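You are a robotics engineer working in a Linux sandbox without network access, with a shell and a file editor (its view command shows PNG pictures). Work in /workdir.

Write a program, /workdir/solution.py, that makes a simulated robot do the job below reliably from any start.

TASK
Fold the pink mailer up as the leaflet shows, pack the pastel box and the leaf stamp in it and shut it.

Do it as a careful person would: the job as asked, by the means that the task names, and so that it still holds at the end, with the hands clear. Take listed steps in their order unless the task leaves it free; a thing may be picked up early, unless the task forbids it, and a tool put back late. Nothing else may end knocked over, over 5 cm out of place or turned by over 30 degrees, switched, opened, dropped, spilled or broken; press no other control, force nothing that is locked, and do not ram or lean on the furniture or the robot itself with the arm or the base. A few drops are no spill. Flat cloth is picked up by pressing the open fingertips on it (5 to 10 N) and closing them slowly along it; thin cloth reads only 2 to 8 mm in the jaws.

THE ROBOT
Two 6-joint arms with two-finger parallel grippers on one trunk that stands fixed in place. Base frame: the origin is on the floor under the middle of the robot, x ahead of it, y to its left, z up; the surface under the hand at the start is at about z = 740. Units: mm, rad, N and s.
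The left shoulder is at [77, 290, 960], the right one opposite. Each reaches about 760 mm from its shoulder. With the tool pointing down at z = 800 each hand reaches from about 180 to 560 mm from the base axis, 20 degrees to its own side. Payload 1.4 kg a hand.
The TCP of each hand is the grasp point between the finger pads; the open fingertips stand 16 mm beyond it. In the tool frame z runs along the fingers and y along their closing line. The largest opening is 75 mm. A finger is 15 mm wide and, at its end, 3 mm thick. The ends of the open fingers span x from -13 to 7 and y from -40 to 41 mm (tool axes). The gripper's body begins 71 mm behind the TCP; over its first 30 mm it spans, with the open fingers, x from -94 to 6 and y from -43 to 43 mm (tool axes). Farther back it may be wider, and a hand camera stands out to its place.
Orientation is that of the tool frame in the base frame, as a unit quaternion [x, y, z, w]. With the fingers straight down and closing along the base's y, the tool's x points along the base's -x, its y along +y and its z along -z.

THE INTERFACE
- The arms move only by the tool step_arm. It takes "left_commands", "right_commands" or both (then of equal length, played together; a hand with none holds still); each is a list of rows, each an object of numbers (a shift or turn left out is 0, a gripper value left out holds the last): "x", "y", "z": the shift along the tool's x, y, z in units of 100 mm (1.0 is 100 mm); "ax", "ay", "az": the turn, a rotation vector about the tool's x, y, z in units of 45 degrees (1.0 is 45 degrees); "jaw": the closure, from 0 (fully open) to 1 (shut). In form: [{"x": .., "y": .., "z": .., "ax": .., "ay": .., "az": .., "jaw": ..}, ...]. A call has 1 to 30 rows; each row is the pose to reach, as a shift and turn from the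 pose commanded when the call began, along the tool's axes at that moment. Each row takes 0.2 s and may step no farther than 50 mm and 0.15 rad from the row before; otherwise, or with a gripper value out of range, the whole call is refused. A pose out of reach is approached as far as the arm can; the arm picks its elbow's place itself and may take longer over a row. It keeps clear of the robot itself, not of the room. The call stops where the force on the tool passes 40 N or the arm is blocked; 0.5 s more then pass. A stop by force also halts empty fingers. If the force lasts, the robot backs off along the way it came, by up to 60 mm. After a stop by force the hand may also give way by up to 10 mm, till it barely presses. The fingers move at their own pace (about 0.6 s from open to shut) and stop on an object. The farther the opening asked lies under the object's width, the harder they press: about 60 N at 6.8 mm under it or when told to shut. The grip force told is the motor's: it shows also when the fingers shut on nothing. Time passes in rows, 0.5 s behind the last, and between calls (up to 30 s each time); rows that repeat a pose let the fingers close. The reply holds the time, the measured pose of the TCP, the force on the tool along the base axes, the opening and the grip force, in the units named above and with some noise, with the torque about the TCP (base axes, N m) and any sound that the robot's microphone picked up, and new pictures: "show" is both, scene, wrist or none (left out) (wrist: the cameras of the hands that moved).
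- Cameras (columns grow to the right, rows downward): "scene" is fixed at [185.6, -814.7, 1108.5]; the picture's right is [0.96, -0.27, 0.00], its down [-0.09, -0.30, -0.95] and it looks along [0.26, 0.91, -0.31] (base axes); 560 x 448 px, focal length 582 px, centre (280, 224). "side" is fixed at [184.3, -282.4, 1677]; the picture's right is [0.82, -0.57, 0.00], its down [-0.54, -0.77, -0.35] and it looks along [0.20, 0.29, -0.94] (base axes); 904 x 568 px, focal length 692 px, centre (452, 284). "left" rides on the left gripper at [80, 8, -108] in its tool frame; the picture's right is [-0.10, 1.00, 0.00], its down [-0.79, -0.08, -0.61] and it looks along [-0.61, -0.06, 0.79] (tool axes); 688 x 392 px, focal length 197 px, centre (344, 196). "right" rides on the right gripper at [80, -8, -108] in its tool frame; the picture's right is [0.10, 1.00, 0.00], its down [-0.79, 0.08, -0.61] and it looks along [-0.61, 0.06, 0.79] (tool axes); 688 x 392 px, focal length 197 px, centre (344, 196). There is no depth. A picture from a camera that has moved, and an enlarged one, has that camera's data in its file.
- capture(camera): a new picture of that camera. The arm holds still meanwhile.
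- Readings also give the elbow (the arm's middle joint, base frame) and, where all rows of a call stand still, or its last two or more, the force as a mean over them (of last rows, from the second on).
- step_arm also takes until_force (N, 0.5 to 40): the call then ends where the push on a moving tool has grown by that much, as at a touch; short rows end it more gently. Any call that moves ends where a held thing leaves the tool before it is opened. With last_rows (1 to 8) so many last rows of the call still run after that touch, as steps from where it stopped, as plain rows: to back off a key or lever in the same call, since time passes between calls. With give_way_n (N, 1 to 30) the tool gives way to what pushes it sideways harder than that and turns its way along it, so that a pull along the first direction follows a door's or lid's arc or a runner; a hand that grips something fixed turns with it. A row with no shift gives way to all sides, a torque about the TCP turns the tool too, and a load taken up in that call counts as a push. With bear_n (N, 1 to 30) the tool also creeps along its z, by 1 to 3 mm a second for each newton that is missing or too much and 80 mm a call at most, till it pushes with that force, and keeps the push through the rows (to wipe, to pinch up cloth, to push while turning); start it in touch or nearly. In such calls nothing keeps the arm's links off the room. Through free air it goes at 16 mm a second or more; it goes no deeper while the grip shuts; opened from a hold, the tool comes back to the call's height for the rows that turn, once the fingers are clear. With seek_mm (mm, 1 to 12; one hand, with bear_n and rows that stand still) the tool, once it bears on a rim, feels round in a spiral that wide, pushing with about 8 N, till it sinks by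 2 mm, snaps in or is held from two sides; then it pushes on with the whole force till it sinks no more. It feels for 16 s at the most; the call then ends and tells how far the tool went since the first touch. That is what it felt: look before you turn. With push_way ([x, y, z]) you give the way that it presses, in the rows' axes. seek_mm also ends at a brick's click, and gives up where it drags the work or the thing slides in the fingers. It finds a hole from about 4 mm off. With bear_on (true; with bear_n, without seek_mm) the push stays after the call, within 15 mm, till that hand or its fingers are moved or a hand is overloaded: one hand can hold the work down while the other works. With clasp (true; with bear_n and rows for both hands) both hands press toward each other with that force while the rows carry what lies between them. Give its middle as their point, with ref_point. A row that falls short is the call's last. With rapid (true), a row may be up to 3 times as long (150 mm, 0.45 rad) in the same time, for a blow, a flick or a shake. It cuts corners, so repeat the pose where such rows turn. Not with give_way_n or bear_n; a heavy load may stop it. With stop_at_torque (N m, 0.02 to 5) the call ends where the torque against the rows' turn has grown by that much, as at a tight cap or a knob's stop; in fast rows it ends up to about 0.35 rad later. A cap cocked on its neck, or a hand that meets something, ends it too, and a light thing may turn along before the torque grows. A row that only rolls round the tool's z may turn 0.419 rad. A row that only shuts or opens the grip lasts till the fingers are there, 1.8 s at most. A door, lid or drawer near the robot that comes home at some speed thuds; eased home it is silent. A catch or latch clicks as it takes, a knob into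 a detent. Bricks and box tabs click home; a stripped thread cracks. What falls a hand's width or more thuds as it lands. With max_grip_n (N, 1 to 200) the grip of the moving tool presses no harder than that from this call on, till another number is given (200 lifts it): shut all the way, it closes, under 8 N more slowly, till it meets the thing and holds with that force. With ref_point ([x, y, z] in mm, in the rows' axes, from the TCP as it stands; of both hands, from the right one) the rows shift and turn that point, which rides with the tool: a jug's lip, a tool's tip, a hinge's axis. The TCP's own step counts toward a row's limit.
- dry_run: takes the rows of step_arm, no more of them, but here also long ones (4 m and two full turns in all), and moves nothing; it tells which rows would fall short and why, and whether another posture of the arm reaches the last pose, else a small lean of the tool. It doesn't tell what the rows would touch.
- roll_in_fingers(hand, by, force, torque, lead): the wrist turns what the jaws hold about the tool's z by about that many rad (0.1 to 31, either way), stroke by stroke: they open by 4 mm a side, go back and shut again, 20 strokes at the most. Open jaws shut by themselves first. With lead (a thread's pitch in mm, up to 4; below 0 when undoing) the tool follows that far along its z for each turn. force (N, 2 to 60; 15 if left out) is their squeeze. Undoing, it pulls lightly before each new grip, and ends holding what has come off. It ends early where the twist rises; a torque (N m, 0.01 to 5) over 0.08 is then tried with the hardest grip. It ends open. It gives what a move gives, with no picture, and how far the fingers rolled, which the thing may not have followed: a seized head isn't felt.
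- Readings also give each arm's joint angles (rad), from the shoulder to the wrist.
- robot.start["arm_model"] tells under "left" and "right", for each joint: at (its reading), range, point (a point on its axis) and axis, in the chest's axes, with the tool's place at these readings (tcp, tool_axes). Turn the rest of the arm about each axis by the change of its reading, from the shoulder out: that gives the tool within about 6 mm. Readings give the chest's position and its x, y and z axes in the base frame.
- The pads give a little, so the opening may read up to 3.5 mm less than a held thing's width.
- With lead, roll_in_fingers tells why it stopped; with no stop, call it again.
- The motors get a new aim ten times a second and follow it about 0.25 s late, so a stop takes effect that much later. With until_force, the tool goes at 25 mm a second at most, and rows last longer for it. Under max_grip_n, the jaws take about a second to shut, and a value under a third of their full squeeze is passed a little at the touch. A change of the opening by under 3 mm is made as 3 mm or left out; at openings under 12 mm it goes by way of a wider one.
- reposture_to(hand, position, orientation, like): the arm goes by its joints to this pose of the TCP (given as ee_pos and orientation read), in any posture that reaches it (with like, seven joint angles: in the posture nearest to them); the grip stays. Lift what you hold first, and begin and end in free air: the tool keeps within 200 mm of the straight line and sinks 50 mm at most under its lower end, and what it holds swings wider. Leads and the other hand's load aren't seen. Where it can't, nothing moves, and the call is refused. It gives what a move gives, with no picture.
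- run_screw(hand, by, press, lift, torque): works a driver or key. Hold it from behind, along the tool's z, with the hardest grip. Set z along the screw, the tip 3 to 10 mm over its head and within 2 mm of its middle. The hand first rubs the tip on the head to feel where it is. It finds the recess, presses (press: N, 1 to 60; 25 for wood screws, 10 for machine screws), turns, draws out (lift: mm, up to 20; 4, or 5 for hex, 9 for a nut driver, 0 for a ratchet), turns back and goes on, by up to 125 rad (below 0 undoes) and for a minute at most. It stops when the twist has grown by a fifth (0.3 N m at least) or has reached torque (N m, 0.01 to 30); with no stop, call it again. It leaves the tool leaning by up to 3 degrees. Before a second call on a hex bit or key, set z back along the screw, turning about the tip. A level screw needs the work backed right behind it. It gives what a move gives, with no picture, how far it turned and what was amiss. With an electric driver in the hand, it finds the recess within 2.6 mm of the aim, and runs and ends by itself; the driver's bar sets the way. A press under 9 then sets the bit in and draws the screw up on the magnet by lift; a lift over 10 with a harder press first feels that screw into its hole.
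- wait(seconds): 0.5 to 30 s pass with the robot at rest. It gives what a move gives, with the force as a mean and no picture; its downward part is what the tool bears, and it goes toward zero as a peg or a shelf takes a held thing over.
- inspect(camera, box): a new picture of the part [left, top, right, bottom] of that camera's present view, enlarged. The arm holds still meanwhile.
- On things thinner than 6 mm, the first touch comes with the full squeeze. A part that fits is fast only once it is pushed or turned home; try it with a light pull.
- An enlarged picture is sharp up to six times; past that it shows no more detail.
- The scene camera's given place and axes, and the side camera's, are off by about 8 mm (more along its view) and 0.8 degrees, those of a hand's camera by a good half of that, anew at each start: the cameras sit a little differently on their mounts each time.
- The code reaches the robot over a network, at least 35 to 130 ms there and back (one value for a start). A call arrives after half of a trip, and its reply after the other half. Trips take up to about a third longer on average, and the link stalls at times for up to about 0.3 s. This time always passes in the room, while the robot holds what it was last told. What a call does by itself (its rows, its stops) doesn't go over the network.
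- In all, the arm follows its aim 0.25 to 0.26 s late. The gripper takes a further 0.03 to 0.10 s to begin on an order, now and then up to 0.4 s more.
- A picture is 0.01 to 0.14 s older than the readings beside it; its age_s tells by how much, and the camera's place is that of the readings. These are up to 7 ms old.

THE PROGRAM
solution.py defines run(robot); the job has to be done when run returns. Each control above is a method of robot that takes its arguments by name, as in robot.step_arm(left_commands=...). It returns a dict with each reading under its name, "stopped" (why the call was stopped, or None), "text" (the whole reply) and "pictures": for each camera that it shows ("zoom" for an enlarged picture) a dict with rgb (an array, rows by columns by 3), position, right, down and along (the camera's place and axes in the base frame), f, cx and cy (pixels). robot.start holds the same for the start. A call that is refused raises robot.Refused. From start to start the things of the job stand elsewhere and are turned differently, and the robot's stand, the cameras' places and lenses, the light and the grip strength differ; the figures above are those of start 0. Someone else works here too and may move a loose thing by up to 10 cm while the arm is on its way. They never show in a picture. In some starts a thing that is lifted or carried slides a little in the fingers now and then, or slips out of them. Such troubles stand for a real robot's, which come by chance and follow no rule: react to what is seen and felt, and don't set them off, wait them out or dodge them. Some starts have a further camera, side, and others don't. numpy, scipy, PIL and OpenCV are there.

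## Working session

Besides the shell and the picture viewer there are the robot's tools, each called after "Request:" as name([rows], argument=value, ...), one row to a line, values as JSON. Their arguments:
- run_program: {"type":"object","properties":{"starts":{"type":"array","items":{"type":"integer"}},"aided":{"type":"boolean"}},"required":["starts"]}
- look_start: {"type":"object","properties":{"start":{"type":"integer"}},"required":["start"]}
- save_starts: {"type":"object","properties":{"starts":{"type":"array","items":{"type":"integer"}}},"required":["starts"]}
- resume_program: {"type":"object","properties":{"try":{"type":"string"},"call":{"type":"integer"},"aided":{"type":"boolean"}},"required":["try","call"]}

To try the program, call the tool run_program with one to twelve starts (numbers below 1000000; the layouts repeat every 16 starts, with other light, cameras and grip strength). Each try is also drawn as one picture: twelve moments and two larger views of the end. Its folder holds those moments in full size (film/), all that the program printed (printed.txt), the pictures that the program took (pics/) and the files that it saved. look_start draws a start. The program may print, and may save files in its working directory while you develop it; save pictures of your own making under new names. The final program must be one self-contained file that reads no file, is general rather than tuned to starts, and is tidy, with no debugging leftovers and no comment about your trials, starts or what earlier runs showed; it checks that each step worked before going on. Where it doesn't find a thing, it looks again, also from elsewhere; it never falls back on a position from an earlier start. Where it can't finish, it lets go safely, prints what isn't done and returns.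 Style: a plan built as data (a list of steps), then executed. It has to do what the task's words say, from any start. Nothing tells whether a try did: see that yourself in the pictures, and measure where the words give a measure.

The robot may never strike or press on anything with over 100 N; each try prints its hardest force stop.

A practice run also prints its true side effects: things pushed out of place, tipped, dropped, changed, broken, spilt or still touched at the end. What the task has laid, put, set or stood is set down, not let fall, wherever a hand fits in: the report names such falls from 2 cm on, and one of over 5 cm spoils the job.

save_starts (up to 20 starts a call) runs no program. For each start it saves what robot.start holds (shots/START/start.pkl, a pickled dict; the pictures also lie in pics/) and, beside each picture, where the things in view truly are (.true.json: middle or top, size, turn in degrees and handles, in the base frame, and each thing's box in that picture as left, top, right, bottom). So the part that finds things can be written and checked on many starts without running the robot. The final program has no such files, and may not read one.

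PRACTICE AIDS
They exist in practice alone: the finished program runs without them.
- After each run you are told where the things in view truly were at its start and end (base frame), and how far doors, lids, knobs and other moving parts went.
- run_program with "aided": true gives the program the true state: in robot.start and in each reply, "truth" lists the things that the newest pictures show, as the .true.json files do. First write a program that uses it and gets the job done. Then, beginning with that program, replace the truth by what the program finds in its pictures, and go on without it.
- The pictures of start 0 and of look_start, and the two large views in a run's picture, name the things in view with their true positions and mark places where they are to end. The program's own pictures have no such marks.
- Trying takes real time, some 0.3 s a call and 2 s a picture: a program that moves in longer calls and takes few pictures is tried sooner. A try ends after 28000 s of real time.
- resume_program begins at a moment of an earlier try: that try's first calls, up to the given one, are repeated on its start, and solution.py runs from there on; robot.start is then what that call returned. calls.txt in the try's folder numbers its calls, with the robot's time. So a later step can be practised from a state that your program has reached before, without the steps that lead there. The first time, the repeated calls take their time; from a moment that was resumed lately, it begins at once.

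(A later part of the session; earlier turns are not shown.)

Request:
run_program(starts=[35,39,41,47,46,33,36,32,37,34,44,40], aided=true)

```text
start 35: the program ran to its end; ended at 1270 s after 534 calls; force stops 0; side effects: none; picture: runs/079_start35/film.png
truly, at the start (base frame, mm): pink mailer middle [375.0, -65.0, 741.0], turned -95.0 degrees; pastel box middle [371.0, 290.0, 749.0], turned -29.0 degrees; pink mailer inside top [379.0, -66.0, 743.0], turned -95.0 degrees; leaf stamp middle [412.0, -328.0, 749.0], turned -77.0 degrees; pink mailer left front ear middle [303.0, 48.0, 741.0], turned to -0.0 degrees (shut 90.0, open 0.0); pink mailer left wall top middle [387.0, 87.0, 741.0], turned to -0.0 degrees (shut 90.0, open 0.0); pink mailer left outer wall middle [384.0, 53.0, 741.0], turned to -0.0 degrees (shut 90.0, open 0.0); pink mailer left inner wall middle [389.0, 120.0, 741.0], turned to -0.0 degrees (shut 90.0, open 0.0); pink mailer front wall middle [293.0, -59.0, 741.0], turned to 0.0 degrees (shut 90.0, open 0.0); pink mailer left back ear middle [463.0, 35.0, 741.0], turned to 0.0 degrees (shut 90.0, open 0.0); yellow t-shirt middle [472.0, -573.0, 762.0], its own corners (two of the hem, then the upper outer ends) [[421.0, -580.0, 745.0], [440.0, -571.0, 742.0], [510.0, -630.0, 741.0], [388.0, -495.0, 741.0]], the middle of its top edge [520.0, -529.0, 742.0], 22% lying open; pink mailer back wall middle [457.0, -72.0, 741.0], turned to -0.0 degrees (shut 90.0, open 0.0); pink mailer left lid wing middle [544.0, 21.0, 741.0], turned to 0.0 degrees (shut 90.0, open 0.0); pink mailer right front ear middle [286.0, -166.0, 741.0], turned to -0.0 degrees (shut 90.0, open 0.0); pink mailer lid middle [537.0, -78.0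, 741.0], turned to -0.0 degrees (shut 90.0, open 0.0); pink mailer right outer wall middle [365.0, -184.0, 741.0], turned to -0.0 degrees (shut 90.0, open 0.0)
truly, at the end (base frame, mm): pink mailer middle [364.0, 1.0, 741.0], turned -89.0 degrees; pastel box middle [361.0, 8.0, 752.0], turned -90.0 degrees; pink mailer inside top [368.0, 1.0, 743.0], turned -89.0 degrees; leaf stamp middle [359.0, -10.0, 770.0], turned -90.0 degrees; pink mailer left wall top middle [363.0, 86.0, 802.0], turned to 94.1 degrees (shut 90.0, open 0.0); pink mailer right wall top middle [366.0, -84.0, 802.0], turned to 93.5 degrees (shut 90.0, open 0.0); pink mailer left outer wall middle [363.0, 89.0, 772.0], turned to 89.6 degrees (shut 90.0, open 0.0); pink mailer left front ear middle [333.0, 85.0, 771.0], turned to 89.4 degrees (shut 90.0, open 0.0); pink mailer right outer wall middle [366.0, -88.0, 772.0], turned to 89.6 degrees (shut 90.0, open 0.0); pink mailer right front ear middle [337.0, -85.0, 771.0], turned to 89.4 degrees (shut 90.0, open 0.0); pink mailer left inner wall middle [363.0, 82.0, 772.0], turned to 85.3 degrees (shut 90.0, open 0.0); pink mailer left lid wing middle [364.0, 77.0, 778.0], turned to 92.6 degrees (shut 90.0, open 0.0); pink mailer right inner wall middle [366.0, -81.0, 772.0], turned to 85.8 degrees (shut 90.0, open 0.0); pink mailer right lid wing middle [367.0, -76.0, 778.0], turned to 90.8 degrees (shut 90.0, open 0.0); pink mailer left back ear middle [391.0, 87.0, 770.0], turned to 89.5 degrees (shut 90.0, open 0.0); pink mailer right back ear middle [394.0, -84.0, 770.0], turned to 89.5 degrees (shut 90.0, open 0.0)
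truly, parts that move: pink mailer left front ear turns from 90 (shut) to 0 (open) degrees: -0 at the start, -26.9 to 161 on the way, 89.4 at the end; pink mailer left wall top turns from 90 (shut) to 0 (open) degrees: -0 at the start, -0 to 97.8 on the way, 94.1 at the end; pink mailer left outer wall turns from 90 (shut) to 0 (open) degrees: -0 at the start, -0.2 to 90.4 on the way, 89.6 at the end; pink mailer left inner wall turns from 90 (shut) to 0 (open) degrees: -0 at the start, -0.1 to 112.9 on the way, 85.3 at the end; pink mailer front wall turns from 90 (shut) to 0 (open) degrees: 0 at the start, 0 to 147.9 on the way, 89.2 at the end; pink mailer left back ear turns from 90 (shut) to 0 (open) degrees: 0 at the start, -26.8 to 155.2 on the way, 89.5 at the end; pink mailer back wall turns from 90 (shut) to 0 (open) degrees: -0 at the start, -0.6 to 147.6 on the way, 91.2 at the end; pink mailer left lid wing turns from 90 (shut) to 0 (open) degrees: 0 at the start, 0 to 164.4 on the way, 92.6 at the end

start 39: the program ran to its end; ended at 1236 s after 508 calls; force stops 0; side effects: none; picture: runs/079_start39/film.png
truly, at the start (base frame, mm): pink mailer middle [358.0, -120.0, 741.0], turned -117.0 degrees; pastel box middle [412.0, 232.0, 749.0], turned 66.0 degrees; pink mailer inside top [362.0, -122.0, 743.0], turned -117.0 degrees; leaf stamp middle [380.0, -402.0, 749.0], turned -27.0 degrees; pink mailer left front ear middle [336.0, 13.0, 741.0], turned to -0.0 degrees (shut 90.0, open 0.0); yellow t-shirt middle [422.0, -623.0, 762.0], its own corners (two of the hem, then the upper outer ends) [[371.0, -630.0, 745.0], [390.0, -621.0, 742.0], [460.0, -680.0, 741.0], [338.0, -545.0, 741.0]], the middle of its top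 edge [470.0, -579.0, 742.0], 22% lying open; pink mailer front wall middle [286.0, -82.0, 741.0], turned to 0.0 degrees (shut 90.0, open 0.0); pink mailer left outer wall middle [413.0, -14.0, 741.0], turned to -0.0 degrees (shut 90.0, open 0.0); pink mailer left wall top middle [428.0, 16.0, 741.0], turned to -0.0 degrees (shut 90.0, open 0.0); pink mailer left inner wall middle [444.0, 45.0, 741.0], turned to -0.0 degrees (shut 90.0, open 0.0); pink mailer right front ear middle [237.0, -178.0, 741.0], turned to -0.0 degrees (shut 90.0, open 0.0); pink mailer left back ear middle [479.0, -62.0, 741.0], turned to 0.0 degrees (shut 90.0, open 0.0); pink mailer back wall middle [431.0, -158.0, 741.0], turned to -0.0 degrees (shut 90.0, open 0.0); pink mailer right outer wall middle [303.0, -225.0, 741.0], turned to -0.0 degrees (shut 90.0, open 0.0); pink mailer right inner wall middle [272.0, -285.0, 741.0], turned to -0.0 degrees (shut 90.0, open 0.0); pink mailer right wall top middle [288.0, -255.0, 741.0], turned to -0.0 degrees (shut 90.0, open 0.0)
truly, at the end (base frame, mm): pink mailer middle [376.0, -12.0, 741.0], turned -92.0 degrees; pink mailer inside top [380.0, -12.0, 743.0], turned -92.0 degrees; leaf stamp middle [373.0, -23.0, 770.0], turned 88.0 degrees; pink mailer right wall top middle [373.0, -97.0, 802.0], turned to 93.7 degrees (shut 90.0, open 0.0); pink mailer left wall top middle [379.0, 73.0, 802.0], turned to 94.0 degrees (shut 90.0, open 0.0); pink mailer left outer wall middle [379.0, 77.0, 772.0], turned to 89.6 degrees (shut 90.0, open 0.0); pink mailer right outer wall middle [373.0, -100.0, 772.0], turned to 89.6 degrees (shut 90.0, open 0.0); pink mailer left front ear middle [350.0, 74.0, 771.0], turned to 89.4 degrees (shut 90.0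, open 0.0); pink mailer right front ear middle [344.0, -96.0, 771.0], turned to 89.4 degrees (shut 90.0, open 0.0); pink mailer left inner wall middle [379.0, 70.0, 772.0], turned to 85.3 degrees (shut 90.0, open 0.0); pink mailer right inner wall middle [374.0, -93.0, 772.0], turned to 85.6 degrees (shut 90.0, open 0.0); pink mailer left lid wing middle [380.0, 63.0, 778.0], turned to 95.3 degrees (shut 90.0, open 0.0); pink mailer right lid wing middle [375.0, -87.0, 778.0], turned to 95.2 degrees (shut 90.0, open 0.0); pink mailer left back ear middle [408.0, 72.0, 770.0], turned to 89.5 degrees (shut 90.0, open 0.0); pink mailer right back ear middle [402.0, -98.0, 770.0], turned to 89.5 degrees (shut 90.0, open 0.0); pink mailer lid middle [377.0, -12.0, 801.0], turned to 90.9 degrees (shut 90.0, open 0.0)
truly, parts that move: pink mailer left front ear turns from 90 (shut) to 0 (open) degrees: -0 at the start, -26.8 to 157.4 on the way, 89.4 at the end; pink mailer front wall turns from 90 (shut) to 0 (open) degrees: 0 at the start, 0 to 147.9 on the way, 89.2 at the end; pink mailer left outer wall turns from 90 (shut) to 0 (open) degrees: -0 at the start, -0.2 to 90.4 on the way, 89.6 at the end; pink mailer left wall top turns from 90 (shut) to 0 (open) degrees: -0 at the start, -0 to 97.8 on the way, 94 at the end; pink mailer left inner wall turns from 90 (shut) to 0 (open) degrees: -0 at the start, -0.1 to 109.6 on the way, 85.3 at the end; pink mailer right front ear turns from 90 (shut) to 0 (open) degrees: -0 at the start, -26.8 to 156.9 on the way, 89.4 at the end; pink mailer left back ear turns from 90 (shut) to 0 (open) degrees: 0 at the start, -26.5 to 153.8 on the way, 89.5 at the end; pink mailer back wall turns from 90 (shut) to 0 (open) degrees: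 -0 at the start, -0.1 to 147.5 on the way, 91.2 at the end

start 41: the program ran to its end; ended at 1197 s after 500 calls; force stops 0; side effects: none; picture: runs/079_start41/film.png
truly, at the start (base frame, mm): pink mailer middle [373.0, 29.0, 741.0], turned -110.0 degrees; pastel box middle [479.0, 321.0, 749.0], turned -139.0 degrees; pink mailer inside top [377.0, 28.0, 743.0], turned -110.0 degrees; leaf stamp middle [497.0, -303.0, 749.0], turned 50.0 degrees; yellow t-shirt middle [472.0, -523.0, 762.0], its own corners (two of the hem, then the upper outer ends) [[421.0, -530.0, 745.0], [440.0, -521.0, 742.0], [510.0, -580.0, 741.0], [388.0, -445.0, 741.0]], the middle of its top edge [520.0, -479.0, 742.0], 22% lying open; pink mailer right inner wall middle [308.0, -145.0, 741.0], turned to -0.0 degrees (shut 90.0, open 0.0); pink mailer right wall top middle [320.0, -114.0, 741.0], turned to -0.0 degrees (shut 90.0, open 0.0); pink mailer left inner wall middle [438.0, 203.0, 741.0], turned to -0.0 degrees (shut 90.0, open 0.0); pink mailer left front ear middle [335.0, 158.0, 741.0], turned to -0.0 degrees (shut 90.0, open 0.0); pink mailer right outer wall middle [332.0, -83.0, 741.0], turned to -0.0 degrees (shut 90.0, open 0.0); pink mailer right back ear middle [411.0, -100.0, 741.0], turned to 0.0 degrees (shut 90.0, open 0.0); pink mailer left wall top middle [426.0, 172.0, 741.0], turned to -0.0 degrees (shut 90.0, open 0.0)
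truly, at the end (base frame, mm): pink mailer middle [365.0, 10.0, 741.0], turned -88.0 degrees; pastel box middle [363.0, 18.0, 752.0], turned 93.0 degrees; pink mailer inside top [369.0, 10.0, 743.0], turned -88.0 degrees; leaf stamp middle [362.0, -4.0, 770.0], turned 92.0 degrees; pink mailer left wall top middle [362.0, 95.0, 802.0], turned to 94.1 degrees (shut 90.0, open 0.0); pink mailer right wall top middle [369.0, -75.0, 802.0], turned to 93.9 degrees (shut 90.0, open 0.0); pink mailer left outer wall middle [362.0, 98.0, 772.0], turned to 89.6 degrees (shut 90.0, open 0.0); pink mailer left front ear middle [333.0, 94.0, 771.0], turned to 89.4 degrees (shut 90.0, open 0.0); pink mailer right outer wall middle [369.0, -78.0, 772.0], turned to 89.6 degrees (shut 90.0, open 0.0); pink mailer right front ear middle [339.0, -76.0, 771.0], turned to 89.4 degrees (shut 90.0, open 0.0); pink mailer left inner wall middle [362.0, 91.0, 772.0], turned to 85.3 degrees (shut 90.0, open 0.0); pink mailer left lid wing middle [363.0, 86.0, 779.0], turned to 92.4 degrees (shut 90.0, open 0.0); pink mailer right inner wall middle [368.0, -71.0, 772.0], turned to 85.4 degrees (shut 90.0, open 0.0); pink mailer right lid wing middle [369.0, -66.0, 778.0], turned to 92.3 degrees (shut 90.0, open 0.0); pink mailer left back ear middle [390.0, 96.0, 770.0], turned to 89.5 degrees (shut 90.0, open 0.0); pink mailer right back ear middle [397.0, -74.0, 770.0], turned to 89.5 degrees (shut 90.0, open 0.0)
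truly, parts that move: pink mailer right inner wall turns from 90 (shut) to 0 (open) degrees: -0 at the start, -0.1 to 110.9 on the way, 85.4 at the end; pink mailer right wall top turns from 90 (shut) to 0 (open) degrees: -0 at the start, -0 to 99.4 on the way, 93.9 at the end; pink mailer left inner wall turns from 90 (shut) to 0 (open) degrees: -0 at the start, -0.1 to 109.1 on the way, 85.3 at the end; pink mailer left front ear turns from 90 (shut) to 0 (open) degrees: -0 at the start, -27.7 to 157 on the way, 89.4 at the end; pink mailer right outer wall turns from 90 (shut) to 0 (open) degrees: -0 at the start, -0.2 to 90.4 on the way, 89.6 at the end; pink mailer right back ear turns from 90 (shut) to 0 (open) degrees: 0 at the start, -28.4 to 156.1 on the way, 89.5 at the end; pink mailer left wall top turns from 90 (shut) to 0 (open) degrees: -0 at the start, -0 to 98.5 on the way, 94.1 at the end; pink mailer left outer wall turns from 90 (shut) to 0 (open) degrees: -0 at the start, -0.2 to 90.4 on the way, 89.6 at the end

start 47: the program ran to its end; ended at 1325 s after 551 calls; force stops 0; side effects: none; picture: runs/079_start47/film.png
truly, at the start (base frame, mm): pink mailer middle [387.0, -31.0, 741.0], turned -69.0 degrees; pastel box middle [442.0, 305.0, 749.0], turned -114.0 degrees; pink mailer inside top [391.0, -30.0, 743.0], turned -69.0 degrees; leaf stamp middle [400.0, -322.0, 749.0], turned -44.0 degrees; pink mailer left inner wall middle [320.0, 142.0, 741.0], turned to -0.0 degrees (shut 90.0, open 0.0); pink mailer left wall top middle [332.0, 111.0, 741.0], turned to -0.0 degrees (shut 90.0, open 0.0); pink mailer left outer wall middle [344.0, 80.0, 741.0], turned to -0.0 degrees (shut 90.0, open 0.0); pink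 mailer left front ear middle [273.0, 40.0, 741.0], turned to -0.0 degrees (shut 90.0, open 0.0); pink mailer right front ear middle [351.0, -161.0, 741.0], turned to -0.0 degrees (shut 90.0, open 0.0); pink mailer front wall middle [311.0, -61.0, 741.0], turned to 0.0 degrees (shut 90.0, open 0.0); pink mailer left back ear middle [424.0, 98.0, 741.0], turned to 0.0 degrees (shut 90.0, open 0.0); pink mailer right outer wall middle [430.0, -142.0, 741.0], turned to -0.0 degrees (shut 90.0, open 0.0); pink mailer right wall top middle [442.0, -174.0, 741.0], turned to -0.0 degrees (shut 90.0, open 0.0); pink mailer right inner wall middle [454.0, -205.0, 741.0], turned to -0.0 degrees (shut 90.0, open 0.0); pink mailer left lid wing middle [503.0, 120.0, 741.0], turned to 0.0 degrees (shut 90.0, open 0.0); pink mailer back wall middle [464.0, -2.0, 741.0], turned to -0.0 degrees (shut 90.0, open 0.0)
truly, at the end (base frame, mm): pink mailer middle [363.0, 6.0, 741.0], turned -88.0 degrees; pink mailer inside top [367.0, 7.0, 743.0], turned -88.0 degrees; leaf stamp middle [361.0, -6.0, 770.0], turned 92.0 degrees; pink mailer left wall top middle [359.0, 92.0, 802.0], turned to 94.1 degrees (shut 90.0, open 0.0); pink mailer right wall top middle [366.0, -79.0, 802.0], turned to 93.9 degrees (shut 90.0, open 0.0); pink mailer left outer wall middle [359.0, 95.0, 772.0], turned to 89.6 degrees (shut 90.0, open 0.0); pink mailer left front ear middle [330.0, 90.0, 771.0], turned to 89.4 degrees (shut 90.0, open 0.0); pink mailer right outer wall middle [366.0, -82.0, 772.0], turned to 89.6 degrees (shut 90.0, open 0.0); pink mailer left inner wall middle [360.0, 88.0, 772.0], turned to 85.2 degrees (shut 90.0, open 0.0); pink mailer left lid wing middle [361.0, 81.0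, 778.0], turned to 95.1 degrees (shut 90.0, open 0.0); pink mailer right inner wall middle [366.0, -75.0, 772.0], turned to 85.5 degrees (shut 90.0, open 0.0); pink mailer right lid wing middle [367.0, -69.0, 778.0], turned to 94.0 degrees (shut 90.0, open 0.0); pink mailer left back ear middle [388.0, 93.0, 770.0], turned to 89.5 degrees (shut 90.0, open 0.0); pink mailer lid middle [363.0, 6.0, 800.0], turned to 91.1 degrees (shut 90.0, open 0.0); pink mailer tuck flap middle [314.0, 4.0, 771.0], turned to 88.5 degrees (shut 90.0, open 0.0); pink mailer front wall middle [311.0, 4.0, 772.0], turned to 89.2 degrees (shut 90.0, open 0.0)
truly, parts that move: pink mailer left inner wall turns from 90 (shut) to 0 (open) degrees: -0 at the start, -0.1 to 110.8 on the way, 85.2 at the end; pink mailer left wall top turns from 90 (shut) to 0 (open) degrees: -0 at the start, -0 to 99.2 on the way, 94.1 at the end; pink mailer left outer wall turns from 90 (shut) to 0 (open) degrees: -0 at the start, -0.2 to 90.4 on the way, 89.6 at the end; pink mailer left front ear turns from 90 (shut) to 0 (open) degrees: -0 at the start, -27.9 to 159.4 on the way, 89.4 at the end; pink mailer right front ear turns from 90 (shut) to 0 (open) degrees: -0 at the start, -27.9 to 156.9 on the way, 89.4 at the end; pink mailer front wall turns from 90 (shut) to 0 (open) degrees: 0 at the start, 0 to 148.7 on the way, 89.2 at the end; pink mailer left back ear turns from 90 (shut) to 0 (open) degrees: 0 at the start, -26.9 to 152.5 on the way, 89.5 at the end; pink mailer right outer wall turns from 90 (shut) to 0 (open) degrees: -0 at the start, -0.2 to 90.4 on the way, 89.6 at the end
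make room: the pastel box is not to be made out

start 46: the program ran to its end; ended at 1302 s after 533 calls; force stops 0; side effects: none; picture: runs/079_start46/film.png
truly, at the start (base frame, mm): pink mailer middle [316.0, 75.0, 741.0], turned -101.0 degrees; pastel box middle [353.0, 379.0, 749.0], turned 86.0 degrees; pink mailer inside top [320.0, 74.0, 743.0], turned -101.0 degrees; leaf stamp middle [362.0, -282.0, 749.0], turned -84.0 degrees; pink mailer right inner wall middle [279.0, -107.0, 741.0], turned to -0.0 degrees (shut 90.0, open 0.0); pink mailer right wall top middle [286.0, -75.0, 741.0], turned to -0.0 degrees (shut 90.0, open 0.0); pink mailer right outer wall middle [293.0, -42.0, 741.0], turned to -0.0 degrees (shut 90.0, open 0.0); pink mailer right back ear middle [374.0, -46.0, 741.0], turned to 0.0 degrees (shut 90.0, open 0.0); pink mailer left inner wall middle [353.0, 257.0, 741.0], turned to -0.0 degrees (shut 90.0, open 0.0); pink mailer left wall top middle [346.0, 225.0, 741.0], turned to -0.0 degrees (shut 90.0, open 0.0); pink mailer right front ear middle [216.0, -14.0, 741.0], turned to -0.0 degrees (shut 90.0, open 0.0); pink mailer left outer wall middle [340.0, 192.0, 741.0], turned to -0.0 degrees (shut 90.0, open 0.0); pink mailer right lid wing middle [456.0, -55.0, 741.0], turned to 0.0 degrees (shut 90.0, open 0.0); pink mailer left front ear middle [258.0, 196.0, 741.0], turned to -0.0 degrees (shut 90.0, open 0.0); pink mailer left back ear middle [416.0, 164.0, 741.0], turned to 0.0 degrees (shut 90.0, open 0.0); pink mailer back wall middle [397.0, 59.0, 741.0], turned to -0.0 degrees (shut 90.0, open 0.0)
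truly, at the end (base frame, mm): pink mailer middle [369.0, 0.0, 741.0], turned -87.0 degrees; pastel box middle [365.0, 10.0, 752.0], turned 92.0 degrees; pink mailer inside top [373.0, 0.0, 743.0], turned -87.0 degrees; leaf stamp middle [365.0, -13.0, 770.0], turned -87.0 degrees; pink mailer left wall top middle [365.0, 85.0, 802.0], turned to 94.0 degrees (shut 90.0, open 0.0); pink mailer right wall top middle [373.0, -85.0, 802.0], turned to 93.7 degrees (shut 90.0, open 0.0); pink mailer left outer wall middle [365.0, 88.0, 772.0], turned to 89.6 degrees (shut 90.0, open 0.0); pink mailer right front ear middle [344.0, -87.0, 771.0], turned to 89.4 degrees (shut 90.0, open 0.0); pink mailer right outer wall middle [373.0, -89.0, 772.0], turned to 89.6 degrees (shut 90.0, open 0.0); pink mailer left front ear middle [336.0, 84.0, 771.0], turned to 89.4 degrees (shut 90.0, open 0.0); pink mailer left lid wing middle [366.0, 76.0, 779.0], turned to 92.0 degrees (shut 90.0, open 0.0); pink mailer left inner wall middle [365.0, 81.0, 772.0], turned to 85.3 degrees (shut 90.0, open 0.0); pink mailer right inner wall middle [373.0, -81.0, 772.0], turned to 85.6 degrees (shut 90.0, open 0.0); pink mailer right lid wing middle [373.0, -75.0, 779.0], turned to 94.3 degrees (shut 90.0, open 0.0); pink mailer left back ear middle [393.0, 86.0, 770.0], turned to 89.5 degrees (shut 90.0, open 0.0); pink mailer right back ear middle [401.0, -84.0, 770.0], turned to 89.5 degrees (shut 90.0, open 0.0)
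truly, parts that move: pink mailer right inner wall turns from 90 (shut) to 0 (open) degrees: -0 at the start, -0.1 to 110.5 on the way, 85.6 at the end; pink mailer right wall top turns from 90 (shut) to 0 (open) degrees: -0 at the start, -0 to 99.3 on the way, 93.7 at the end; pink mailer right outer wall turns from 90 (shut) to 0 (open) degrees: -0 at the start, -0.2 to 90.4 on the way, 89.6 at the end; pink mailer right back ear turns from 90 (shut) to 0 (open) degrees: 0 at the start, -30.6 to 153.8 on the way, 89.5 at the end; pink mailer left inner wall turns from 90 (shut) to 0 (open) degrees: -0 at the start, -0 to 110.4 on the way, 85.3 at the end; pink mailer left wall top turns from 90 (shut) to 0 (open) degrees: -0 at the start, -0 to 99.3 on the way, 94 at the end; pink mailer right front ear turns from 90 (shut) to 0 (open) degrees: -0 at the start, -25.8 to 157 on the way, 89.4 at the end; pink mailer left outer wall turns from 90 (shut) to 0 (open) degrees: -0 at the start, -0.2 to 90.4 on the way, 89.6 at the end

start 33: the program ran to its end; ended at 1201 s after 502 calls; force stops 0; side effects: none; picture: runs/079_start33/film.png
truly, at the start (base frame, mm): pink mailer middle [324.0, -104.0, 741.0], turned -112.0 degrees; pastel box middle [292.0, 233.0, 749.0], turned -56.0 degrees; pink mailer inside top [327.0, -105.0, 743.0], turned -112.0 degrees; leaf stamp middle [366.0, -348.0, 749.0], turned -19.0 degrees; pink mailer left front ear middle [290.0, 27.0, 741.0], turned to -0.0 degrees (shut 90.0, open 0.0); pink mailer right back ear middle [357.0, -234.0, 741.0], turned to 0.0 degrees (shut 90.0, open 0.0); pink mailer right outer wall middle [278.0, -214.0, 741.0], turned to -0.0 degrees (shut 90.0, open 0.0);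 pink mailer right wall top middle [265.0, -245.0, 741.0], turned to -0.0 degrees (shut 90.0, open 0.0); pink mailer right inner wall middle [253.0, -275.0, 741.0], turned to -0.0 degrees (shut 90.0, open 0.0); pink mailer front wall middle [248.0, -72.0, 741.0], turned to 0.0 degrees (shut 90.0, open 0.0); pink mailer left outer wall middle [369.0, 6.0, 741.0], turned to -0.0 degrees (shut 90.0, open 0.0); pink mailer left wall top middle [382.0, 38.0, 741.0], turned to -0.0 degrees (shut 90.0, open 0.0); pink mailer right lid wing middle [436.0, -257.0, 741.0], turned to 0.0 degrees (shut 90.0, open 0.0); pink mailer left inner wall middle [395.0, 68.0, 741.0], turned to -0.0 degrees (shut 90.0, open 0.0); pink mailer right front ear middle [208.0, -172.0, 741.0], turned to -0.0 degrees (shut 90.0, open 0.0); pink mailer back wall middle [400.0, -135.0, 741.0], turned to -0.0 degrees (shut 90.0, open 0.0)
truly, at the end (base frame, mm): pink mailer middle [367.0, 2.0, 741.0], turned -90.0 degrees; pastel box middle [367.0, 14.0, 752.0], turned -90.0 degrees; pink mailer inside top [371.0, 2.0, 743.0], turned -90.0 degrees; leaf stamp middle [364.0, -9.0, 770.0], turned 90.0 degrees; pink mailer left wall top middle [368.0, 87.0, 802.0], turned to 93.9 degrees (shut 90.0, open 0.0); pink mailer right wall top middle [367.0, -84.0, 802.0], turned to 93.8 degrees (shut 90.0, open 0.0); pink mailer right outer wall middle [367.0, -87.0, 772.0], turned to 89.6 degrees (shut 90.0, open 0.0); pink mailer left outer wall middle [368.0, 90.0, 772.0], turned to 89.6 degrees (shut 90.0, open 0.0); pink mailer left front ear middle [338.0, 87.0, 771.0], turned to 89.4 degrees (shut 90.0, open 0.0); pink mailer right front ear middle [338.0, -84.0, 771.0], turned to 89.4 degrees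 (shut 90.0, open 0.0); pink mailer left inner wall middle [368.0, 83.0, 772.0], turned to 85.4 degrees (shut 90.0, open 0.0); pink mailer right inner wall middle [367.0, -80.0, 772.0], turned to 85.5 degrees (shut 90.0, open 0.0); pink mailer right lid wing middle [368.0, -74.0, 778.0], turned to 93.0 degrees (shut 90.0, open 0.0); pink mailer left lid wing middle [369.0, 77.0, 778.0], turned to 93.5 degrees (shut 90.0, open 0.0); pink mailer left back ear middle [396.0, 87.0, 770.0], turned to 89.5 degrees (shut 90.0, open 0.0); pink mailer lid middle [368.0, 2.0, 801.0], turned to 91.0 degrees (shut 90.0, open 0.0)
truly, parts that move: pink mailer left front ear turns from 90 (shut) to 0 (open) degrees: -0 at the start, -27.8 to 156.7 on the way, 89.4 at the end; pink mailer right back ear turns from 90 (shut) to 0 (open) degrees: 0 at the start, -29.6 to 153.2 on the way, 89.4 at the end; pink mailer right outer wall turns from 90 (shut) to 0 (open) degrees: -0 at the start, -0.2 to 90.4 on the way, 89.6 at the end; pink mailer right wall top turns from 90 (shut) to 0 (open) degrees: -0 at the start, -0 to 99.3 on the way, 93.8 at the end; pink mailer right inner wall turns from 90 (shut) to 0 (open) degrees: -0 at the start, -0.1 to 110.1 on the way, 85.5 at the end; pink mailer front wall turns from 90 (shut) to 0 (open) degrees: 0 at the start, 0 to 148.6 on the way, 89.2 at the end; pink mailer left outer wall turns from 90 (shut) to 0 (open) degrees: -0 at the start, -0.2 to 90.4 on the way, 89.6 at the end; pink mailer left wall top turns from 90 (shut) to 0 (open) degrees: -0 at the start, -0 to 99.3 on the way, 93.9 at the end

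start 36: the program ran to its end; ended at 1219 s after 535 calls; force stops 0; side effects: none; picture: runs/079_start36/film.png
truly, at the start (base frame, mm): pink mailer middle [253.0, -47.0, 741.0], turned -113.0 degrees; pastel box middle [300.0, 261.0, 749.0], turned -157.0 degrees; pink mailer inside top [257.0, -49.0, 743.0], turned -113.0 degrees; leaf stamp middle [315.0, -364.0, 749.0], turned 52.0 degrees; pink mailer left outer wall middle [300.0, 62.0, 741.0], turned to -0.0 degrees (shut 90.0, open 0.0); pink mailer left wall top middle [313.0, 93.0, 741.0], turned to -0.0 degrees (shut 90.0, open 0.0); pink mailer right lid wing middle [363.0, -202.0, 741.0], turned to 0.0 degrees (shut 90.0, open 0.0); pink mailer left front ear middle [221.0, 83.0, 741.0], turned to -0.0 degrees (shut 90.0, open 0.0); pink mailer right back ear middle [285.0, -178.0, 741.0], turned to 0.0 degrees (shut 90.0, open 0.0); pink mailer left inner wall middle [326.0, 124.0, 741.0], turned to -0.0 degrees (shut 90.0, open 0.0); pink mailer left back ear middle [369.0, 20.0, 741.0], turned to 0.0 degrees (shut 90.0, open 0.0); pink mailer front wall middle [178.0, -15.0, 741.0], turned to 0.0 degrees (shut 90.0, open 0.0); pink mailer lid middle [402.0, -111.0, 741.0], turned to -0.0 degrees (shut 90.0, open 0.0); pink mailer right outer wall middle [206.0, -157.0, 741.0], turned to -0.0 degrees (shut 90.0, open 0.0); pink mailer right wall top middle [193.0, -188.0, 741.0], turned to -0.0 degrees (shut 90.0, open 0.0); pink mailer back wall middle [329.0, -79.0, 741.0], turned to -0.0 degrees (shut 90.0, open 0.0)
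truly, at the end (base frame, mm): pink mailer middle [375.0, -8.0, 741.0], turned -90.0 degrees; pastel box middle [237.0, 264.0, 749.0], turned -159.0 degrees; pink mailer inside top [379.0, -8.0, 743.0], turned -90.0 degrees; leaf stamp middle [315.0, -364.0, 749.0], turned 52.0 degrees; pink mailer left wall top middle [375.0, 77.0, 802.0], turned to 93.1 degrees (shut 90.0, open 0.0); pink mailer right wall top middle [374.0, -93.0, 802.0], turned to 93.4 degrees (shut 90.0, open 0.0); pink mailer left lid wing middle [424.0, 67.0, 857.0], turned to 94.5 degrees (shut 90.0, open 0.0); pink mailer right lid wing middle [423.0, -84.0, 857.0], turned to 94.0 degrees (shut 90.0, open 0.0); pink mailer left outer wall middle [375.0, 81.0, 772.0], turned to 89.6 degrees (shut 90.0, open 0.0); pink mailer right outer wall middle [374.0, -97.0, 772.0], turned to 89.6 degrees (shut 90.0, open 0.0); pink mailer right front ear middle [345.0, -93.0, 770.0], turned to 89.4 degrees (shut 90.0, open 0.0); pink mailer left front ear middle [347.0, 77.0, 770.0], turned to 89.4 degrees (shut 90.0, open 0.0); pink mailer left inner wall middle [375.0, 73.0, 772.0], turned to 86.2 degrees (shut 90.0, open 0.0); pink mailer right inner wall middle [374.0, -89.0, 772.0], turned to 86.0 degrees (shut 90.0, open 0.0); pink mailer left back ear middle [404.0, 77.0, 770.0], turned to 89.5 degrees (shut 90.0, open 0.0); pink mailer right back ear middle [403.0, -93.0, 770.0], turned to 89.5 degrees (shut 90.0, open 0.0)
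truly, parts that move: pink mailer left outer wall turns from 90 (shut) to 0 (open) degrees: -0 at the start, -0.2 to 90.4 on the way, 89.6 at the end; pink mailer left wall top turns from 90 (shut) to 0 (open) degrees: -0 at the start, -0 to 99.3 on the way, 93.1 at the end; pink mailer right lid wing turns from 90 (shut) to 0 (open) degrees: 0 at the start, 0 to 167 on the way, 94 at the end; pink mailer left front ear turns from 90 (shut) to 0 (open) degrees: -0 at the start, -27.7 to 156.8 on the way, 89.4 at the end; pink mailer right back ear turns from 90 (shut) to 0 (open) degrees: 0 at the start, -28.5 to 156.1 on the way, 89.5 at the end; pink mailer left inner wall turns from 90 (shut) to 0 (open) degrees: -0 at the start, -0 to 109.5 on the way, 86.2 at the end; pink mailer left back ear turns from 90 (shut) to 0 (open) degrees: 0 at the start, -28.5 to 153.9 on the way, 89.5 at the end; pink mailer front wall turns from 90 (shut) to 0 (open) degrees: 0 at the start, 0 to 148.1 on the way, 90.3 at the end
make room: a finger came down on the pastel box
pack the pastel box: the pastel box is not in sight
pack the pastel box: the pastel box is not in sight
pack the pastel box: the pastel box is not in sight
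pack the pastel box: the pastel box is not in sight

start 32: the program ran to its end; ended at 1290 s after 544 calls; force stops 0; side effects: none; picture: runs/079_start32/film.png
truly, at the start (base frame, mm): pink mailer middle [389.0, -2.0, 741.0], turned -70.0 degrees; pastel box middle [403.0, 214.0, 749.0], turned 124.0 degrees; pink mailer inside top [392.0, 0.0, 743.0], turned -70.0 degrees; leaf stamp middle [378.0, -318.0, 749.0], turned -18.0 degrees; pink mailer right front ear middle [350.0, -130.0, 741.0], turned to -0.0 degrees (shut 90.0, open 0.0); pink mailer right wall top middle [441.0, -145.0, 741.0], turned to -0.0 degrees (shut 90.0, open 0.0); pink mailer right inner wall middle [453.0, -176.0, 741.0], turned to -0.0 degrees (shut 90.0, open 0.0); pink mailer right outer wall middle [430.0, -113.0, 741.0], turned to -0.0 degrees (shut 90.0, open 0.0); pink mailer front wall middle [312.0, -30.0, 741.0], turned to 0.0 degrees (shut 90.0, open 0.0); pink mailer right back ear middle [501.0, -75.0, 741.0], turned to 0.0 degrees (shut 90.0, open 0.0); pink mailer back wall middle [466.0, 27.0, 741.0], turned to -0.0 degrees (shut 90.0, open 0.0); pink mailer left front ear middle [276.0, 72.0, 741.0], turned to -0.0 degrees (shut 90.0, open 0.0); pink mailer right lid wing middle [575.0, -39.0, 741.0], turned to 0.0 degrees (shut 90.0, open 0.0); pink mailer left outer wall middle [348.0, 110.0, 741.0], turned to -0.0 degrees (shut 90.0, open 0.0); pink mailer lid middle [541.0, 54.0, 741.0], turned to -0.0 degrees (shut 90.0, open 0.0); pink mailer left back ear middle [427.0, 127.0, 741.0], turned to 0.0 degrees (shut 90.0, open 0.0)
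truly, at the end (base frame, mm): pink mailer middle [354.0, 7.0, 741.0], turned -90.0 degrees; pastel box middle [353.0, 15.0, 752.0], turned 90.0 degrees; pink mailer inside top [358.0, 7.0, 743.0], turned -90.0 degrees; leaf stamp middle [351.0, -2.0, 770.0], turned 91.0 degrees; pink mailer left wall top middle [354.0, 93.0, 802.0], turned to 94.1 degrees (shut 90.0, open 0.0); pink mailer right wall top middle [354.0, -78.0, 802.0], turned to 92.9 degrees (shut 90.0, open 0.0); pink mailer left outer wall middle [354.0, 96.0, 772.0], turned to 89.6 degrees (shut 90.0, open 0.0); pink mailer left front ear middle [325.0, 92.0, 771.0], turned to 89.4 degrees (shut 90.0, open 0.0); pink mailer right outer wall middle [354.0, -81.0, 772.0], turned to 89.6 degrees (shut 90.0, open 0.0); pink mailer right front ear middle [325.0, -78.0, 771.0], turned to 89.4 degrees (shut 90.0, open 0.0); pink mailer left inner wall middle [354.0, 89.0, 772.0], turned to 85.3 degrees (shut 90.0, open 0.0); pink mailer left lid wing middle [355.0, 83.0, 778.0], turned to 94.4 degrees (shut 90.0, open 0.0); pink mailer right inner wall middle [354.0, -74.0, 772.0], turned to 86.4 degrees (shut 90.0, open 0.0); pink mailer right lid wing middle [355.0, -68.0, 778.0], turned to 93.5 degrees (shut 90.0, open 0.0); pink mailer left back ear middle [382.0, 93.0, 770.0], turned to 89.5 degrees (shut 90.0, open 0.0); pink mailer right back ear middle [383.0, -78.0, 770.0], turned to 89.5 degrees (shut 90.0, open 0.0)
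truly, parts that move: pink mailer right front ear turns from 90 (shut) to 0 (open) degrees: -0 at the start, -26 to 156.5 on the way, 89.4 at the end; pink mailer right wall top turns from 90 (shut) to 0 (open) degrees: -0 at the start, -0 to 99.5 on the way, 92.9 at the end; pink mailer right inner wall turns from 90 (shut) to 0 (open) degrees: -0 at the start, -0.1 to 109.5 on the way, 86.4 at the end; pink mailer right outer wall turns from 90 (shut) to 0 (open) degrees: -0 at the start, -0.2 to 90.4 on the way, 89.6 at the end; pink mailer front wall turns from 90 (shut) to 0 (open) degrees: 0 at the start, 0 to 147.6 on the way, 89.2 at the end; pink mailer right back ear turns from 90 (shut) to 0 (open) degrees: 0 at the start, -28.3 to 155.9 on the way, 89.5 at the end; pink mailer back wall turns from 90 (shut) to 0 (open) degrees: -0 at the start, -0.1 to 148.5 on the way, 91.2 at the end; pink mailer left front ear turns from 90 (shut) to 0 (open) degrees: -0 at the start, -26 to 158.9 on the way, 89.4 at the end

start 37: the program ran to its end; ended at 1333 s after 531 calls; force stops 0; side effects: none; picture: runs/079_start37/film.png
truly, at the start (base frame, mm): pink mailer middle [475.0, 0.0, 741.0], turned -54.0 degrees; pastel box middle [535.0, 397.0, 749.0], turned -69.0 degrees; pink mailer inside top [478.0, 2.0, 743.0], turned -54.0 degrees; leaf stamp middle [515.0, -195.0, 749.0], turned -39.0 degrees; pink mailer left inner wall middle [365.0, 150.0, 741.0], turned to -0.0 degrees (shut 90.0, open 0.0); pink mailer left wall top middle [384.0, 123.0, 741.0], turned to -0.0 degrees (shut 90.0, open 0.0); pink mailer left outer wall middle [404.0, 96.0, 741.0], turned to -0.0 degrees (shut 90.0, open 0.0); pink mailer left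 back ear middle [476.0, 134.0, 741.0], turned to 0.0 degrees (shut 90.0, open 0.0); pink mailer left front ear middle [346.0, 39.0, 741.0], turned to -0.0 degrees (shut 90.0, open 0.0); pink mailer left lid wing middle [547.0, 176.0, 741.0], turned to 0.0 degrees (shut 90.0, open 0.0); yellow t-shirt middle [572.0, -473.0, 762.0], its own corners (two of the hem, then the upper outer ends) [[521.0, -480.0, 745.0], [540.0, -471.0, 742.0], [610.0, -530.0, 741.0], [488.0, -395.0, 741.0]], the middle of its top edge [620.0, -429.0, 742.0], 22% lying open; pink mailer back wall middle [541.0, 49.0, 741.0], turned to -0.0 degrees (shut 90.0, open 0.0); pink mailer front wall middle [409.0, -49.0, 741.0], turned to 0.0 degrees (shut 90.0, open 0.0); pink mailer lid middle [606.0, 96.0, 741.0], turned to -0.0 degrees (shut 90.0, open 0.0); pink mailer tuck flap middle [667.0, 142.0, 741.0], turned to -0.0 degrees (shut 90.0, open 0.0); pink mailer right back ear middle [603.0, -39.0, 741.0], turned to 0.0 degrees (shut 90.0, open 0.0)
truly, at the end (base frame, mm): pink mailer middle [409.0, -4.0, 741.0], turned -90.0 degrees; pastel box middle [408.0, 4.0, 752.0], turned -90.0 degrees; pink mailer inside top [413.0, -4.0, 743.0], turned -90.0 degrees; leaf stamp middle [408.0, -14.0, 770.0], turned 90.0 degrees; pink mailer left wall top middle [409.0, 81.0, 802.0], turned to 94.1 degrees (shut 90.0, open 0.0); pink mailer right wall top middle [409.0, -89.0, 802.0], turned to 93.5 degrees (shut 90.0, open 0.0); pink mailer left outer wall middle [409.0, 84.0, 772.0], turned to 89.6 degrees (shut 90.0, open 0.0); pink mailer left front ear middle [380.0, 81.0, 771.0], turned to 89.4 degrees (shut 90.0, open 0.0); pink mailer right outer wall middle [409.0, -93.0, 772.0],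 turned to 89.6 degrees (shut 90.0, open 0.0); pink mailer right front ear middle [380.0, -89.0, 771.0], turned to 89.4 degrees (shut 90.0, open 0.0); pink mailer left inner wall middle [409.0, 77.0, 772.0], turned to 85.2 degrees (shut 90.0, open 0.0); pink mailer left lid wing middle [410.0, 71.0, 779.0], turned to 95.1 degrees (shut 90.0, open 0.0); pink mailer right inner wall middle [409.0, -85.0, 772.0], turned to 85.8 degrees (shut 90.0, open 0.0); pink mailer right lid wing middle [410.0, -79.0, 779.0], turned to 95.6 degrees (shut 90.0, open 0.0); pink mailer left back ear middle [438.0, 81.0, 770.0], turned to 89.5 degrees (shut 90.0, open 0.0); pink mailer right back ear middle [438.0, -89.0, 770.0], turned to 89.5 degrees (shut 90.0, open 0.0)
truly, parts that move: pink mailer left inner wall turns from 90 (shut) to 0 (open) degrees: -0 at the start, -0.1 to 109.2 on the way, 85.2 at the end; pink mailer left wall top turns from 90 (shut) to 0 (open) degrees: -0 at the start, -0 to 98.7 on the way, 94.1 at the end; pink mailer left outer wall turns from 90 (shut) to 0 (open) degrees: -0 at the start, -0.2 to 90.4 on the way, 89.6 at the end; pink mailer left back ear turns from 90 (shut) to 0 (open) degrees: 0 at the start, -27.1 to 152.9 on the way, 89.5 at the end; pink mailer left front ear turns from 90 (shut) to 0 (open) degrees: -0 at the start, -28 to 156.6 on the way, 89.4 at the end; pink mailer left lid wing turns from 90 (shut) to 0 (open) degrees: 0 at the start, 0 to 168.7 on the way, 95.1 at the end; pink mailer back wall turns from 90 (shut) to 0 (open) degrees: -0 at the start, -0.2 to 147.7 on the way, 91.2 at the end; pink mailer front wall turns from 90 (shut) to 0 (open) degrees: 0 at the start, 0 to 148.7 on the way, 89.2 at the end

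start 34: the program ran to its end; ended at 1329 s after 539 calls; force stops 0; side effects: none; picture: runs/079_start34/film.png
truly, at the start (base frame, mm): pink mailer middle [435.0, -46.0, 741.0], turned -65.0 degrees; pastel box middle [500.0, 301.0, 749.0], turned -116.0 degrees; pink mailer inside top [439.0, -45.0, 743.0], turned -65.0 degrees; leaf stamp middle [542.0, -297.0, 749.0], turned -4.0 degrees; pink mailer left inner wall middle [358.0, 123.0, 741.0], turned to -0.0 degrees (shut 90.0, open 0.0); pink mailer left wall top middle [371.0, 93.0, 741.0], turned to -0.0 degrees (shut 90.0, open 0.0); pink mailer left outer wall middle [385.0, 62.0, 741.0], turned to -0.0 degrees (shut 90.0, open 0.0); pink mailer left front ear middle [317.0, 18.0, 741.0], turned to -0.0 degrees (shut 90.0, open 0.0); pink mailer left back ear middle [463.0, 85.0, 741.0], turned to 0.0 degrees (shut 90.0, open 0.0); pink mailer front wall middle [361.0, -80.0, 741.0], turned to 0.0 degrees (shut 90.0, open 0.0); pink mailer back wall middle [510.0, -12.0, 741.0], turned to -0.0 degrees (shut 90.0, open 0.0); pink mailer left lid wing middle [541.0, 111.0, 741.0], turned to 0.0 degrees (shut 90.0, open 0.0); pink mailer lid middle [583.0, 21.0, 741.0], turned to -0.0 degrees (shut 90.0, open 0.0); pink mailer right front ear middle [406.0, -178.0, 741.0], turned to -0.0 degrees (shut 90.0, open 0.0); yellow t-shirt middle [522.0, -573.0, 762.0], its own corners (two of the hem, then the upper outer ends) [[471.0, -580.0, 745.0], [490.0, -571.0, 742.0], [560.0, -630.0, 741.0], [438.0, -495.0, 741.0]], the middle of its top edge [570.0, -529.0, 742.0], 22% lying open; pink mailer right outer wall middle [485.0, -155.0, 741.0], turned to -0.0 degrees (shut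 90.0, open 0.0)
truly, at the end (base frame, mm): pink mailer middle [361.0, -1.0, 741.0], turned -88.0 degrees; pastel box middle [358.0, 6.0, 752.0], turned -88.0 degrees; pink mailer inside top [365.0, -1.0, 743.0], turned -88.0 degrees; leaf stamp middle [358.0, -12.0, 770.0], turned 91.0 degrees; pink mailer left wall top middle [359.0, 84.0, 802.0], turned to 94.1 degrees (shut 90.0, open 0.0); pink mailer right wall top middle [363.0, -86.0, 802.0], turned to 93.6 degrees (shut 90.0, open 0.0); pink mailer left outer wall middle [359.0, 87.0, 772.0], turned to 89.6 degrees (shut 90.0, open 0.0); pink mailer right front ear middle [334.0, -87.0, 771.0], turned to 89.4 degrees (shut 90.0, open 0.0); pink mailer right outer wall middle [364.0, -90.0, 772.0], turned to 89.6 degrees (shut 90.0, open 0.0); pink mailer left front ear middle [329.0, 83.0, 771.0], turned to 89.4 degrees (shut 90.0, open 0.0); pink mailer left inner wall middle [359.0, 80.0, 772.0], turned to 85.2 degrees (shut 90.0, open 0.0); pink mailer left lid wing middle [360.0, 74.0, 779.0], turned to 95.6 degrees (shut 90.0, open 0.0); pink mailer right inner wall middle [363.0, -82.0, 772.0], turned to 85.7 degrees (shut 90.0, open 0.0); pink mailer right lid wing middle [364.0, -76.0, 779.0], turned to 94.1 degrees (shut 90.0, open 0.0); pink mailer left back ear middle [387.0, 85.0, 770.0], turned to 89.5 degrees (shut 90.0, open 0.0); pink mailer right back ear middle [392.0, -85.0, 770.0], turned to 89.5 degrees (shut 90.0, open 0.0)
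truly, parts that move: pink mailer left inner wall turns from 90 (shut) to 0 (open) degrees: -0 at the start, -0.1 to 109.2 on the way, 85.2 at the end; pink mailer left wall top turns from 90 (shut) to 0 (open) degrees: -0 at the start, -0 to 99.1 on the way, 94.1 at the end; pink mailer left outer wall turns from 90 (shut) to 0 (open) degrees: -0 at the start, -0.2 to 90.4 on the way, 89.6 at the end; pink mailer left front ear turns from 90 (shut) to 0 (open) degrees: -0 at the start, -27.8 to 158 on the way, 89.4 at the end; pink mailer left back ear turns from 90 (shut) to 0 (open) degrees: 0 at the start, -27.3 to 154.1 on the way, 89.5 at the end; pink mailer front wall turns from 90 (shut) to 0 (open) degrees: 0 at the start, 0 to 148.6 on the way, 89.2 at the end; pink mailer back wall turns from 90 (shut) to 0 (open) degrees: -0 at the start, -0.2 to 147.7 on the way, 91.2 at the end; pink mailer left lid wing turns from 90 (shut) to 0 (open) degrees: 0 at the start, 0 to 172 on the way, 95.6 at the end
make room: the pastel box is not to be made out

start 44: the program ran to its end; ended at 1263 s after 490 calls; force stops 0; side effects: none; picture: runs/079_start44/film.png
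truly, at the start (base frame, mm): pink mailer middle [442.0, 13.0, 741.0], turned -60.0 degrees; pastel box middle [514.0, 311.0, 749.0], turned -84.0 degrees; pink mailer inside top [445.0, 15.0, 743.0], turned -60.0 degrees; leaf stamp middle [540.0, -353.0, 749.0], turned 123.0 degrees; pink mailer left front ear middle [318.0, 65.0, 741.0], turned to -0.0 degrees (shut 90.0, open 0.0); pink mailer left inner wall middle [348.0, 173.0, 741.0], turned to -0.0 degrees (shut 90.0, open 0.0); pink mailer left wall top middle [365.0, 145.0, 741.0], turned to -0.0 degrees (shut 90.0, open 0.0); pink mailer left outer wall middle [382.0, 116.0, 741.0], turned to -0.0 degrees (shut 90.0, open 0.0); pink mailer front wall middle [371.0, -28.0, 741.0], turned to 0.0 degrees (shut 90.0, open 0.0); yellow t-shirt middle [522.0, -573.0, 762.0], its own corners (two of the hem, then the upper outer ends) [[471.0, -580.0, 745.0], [490.0, -571.0, 742.0], [560.0, -630.0, 741.0], [438.0, -495.0, 741.0]], the middle of its top edge [570.0, -529.0, 742.0], 22% lying open; pink mailer left back ear middle [457.0, 146.0, 741.0], turned to 0.0 degrees (shut 90.0, open 0.0); pink mailer back wall middle [513.0, 54.0, 741.0], turned to -0.0 degrees (shut 90.0, open 0.0); pink mailer right front ear middle [426.0, -121.0, 741.0], turned to -0.0 degrees (shut 90.0, open 0.0); pink mailer left lid wing middle [532.0, 181.0, 741.0], turned to 0.0 degrees (shut 90.0, open 0.0); pink mailer right outer wall middle [502.0, -90.0, 741.0], turned to -0.0 degrees (shut 90.0, open 0.0); pink mailer lid middle [582.0, 95.0, 741.0], turned to -0.0 degrees (shut 90.0, open 0.0)
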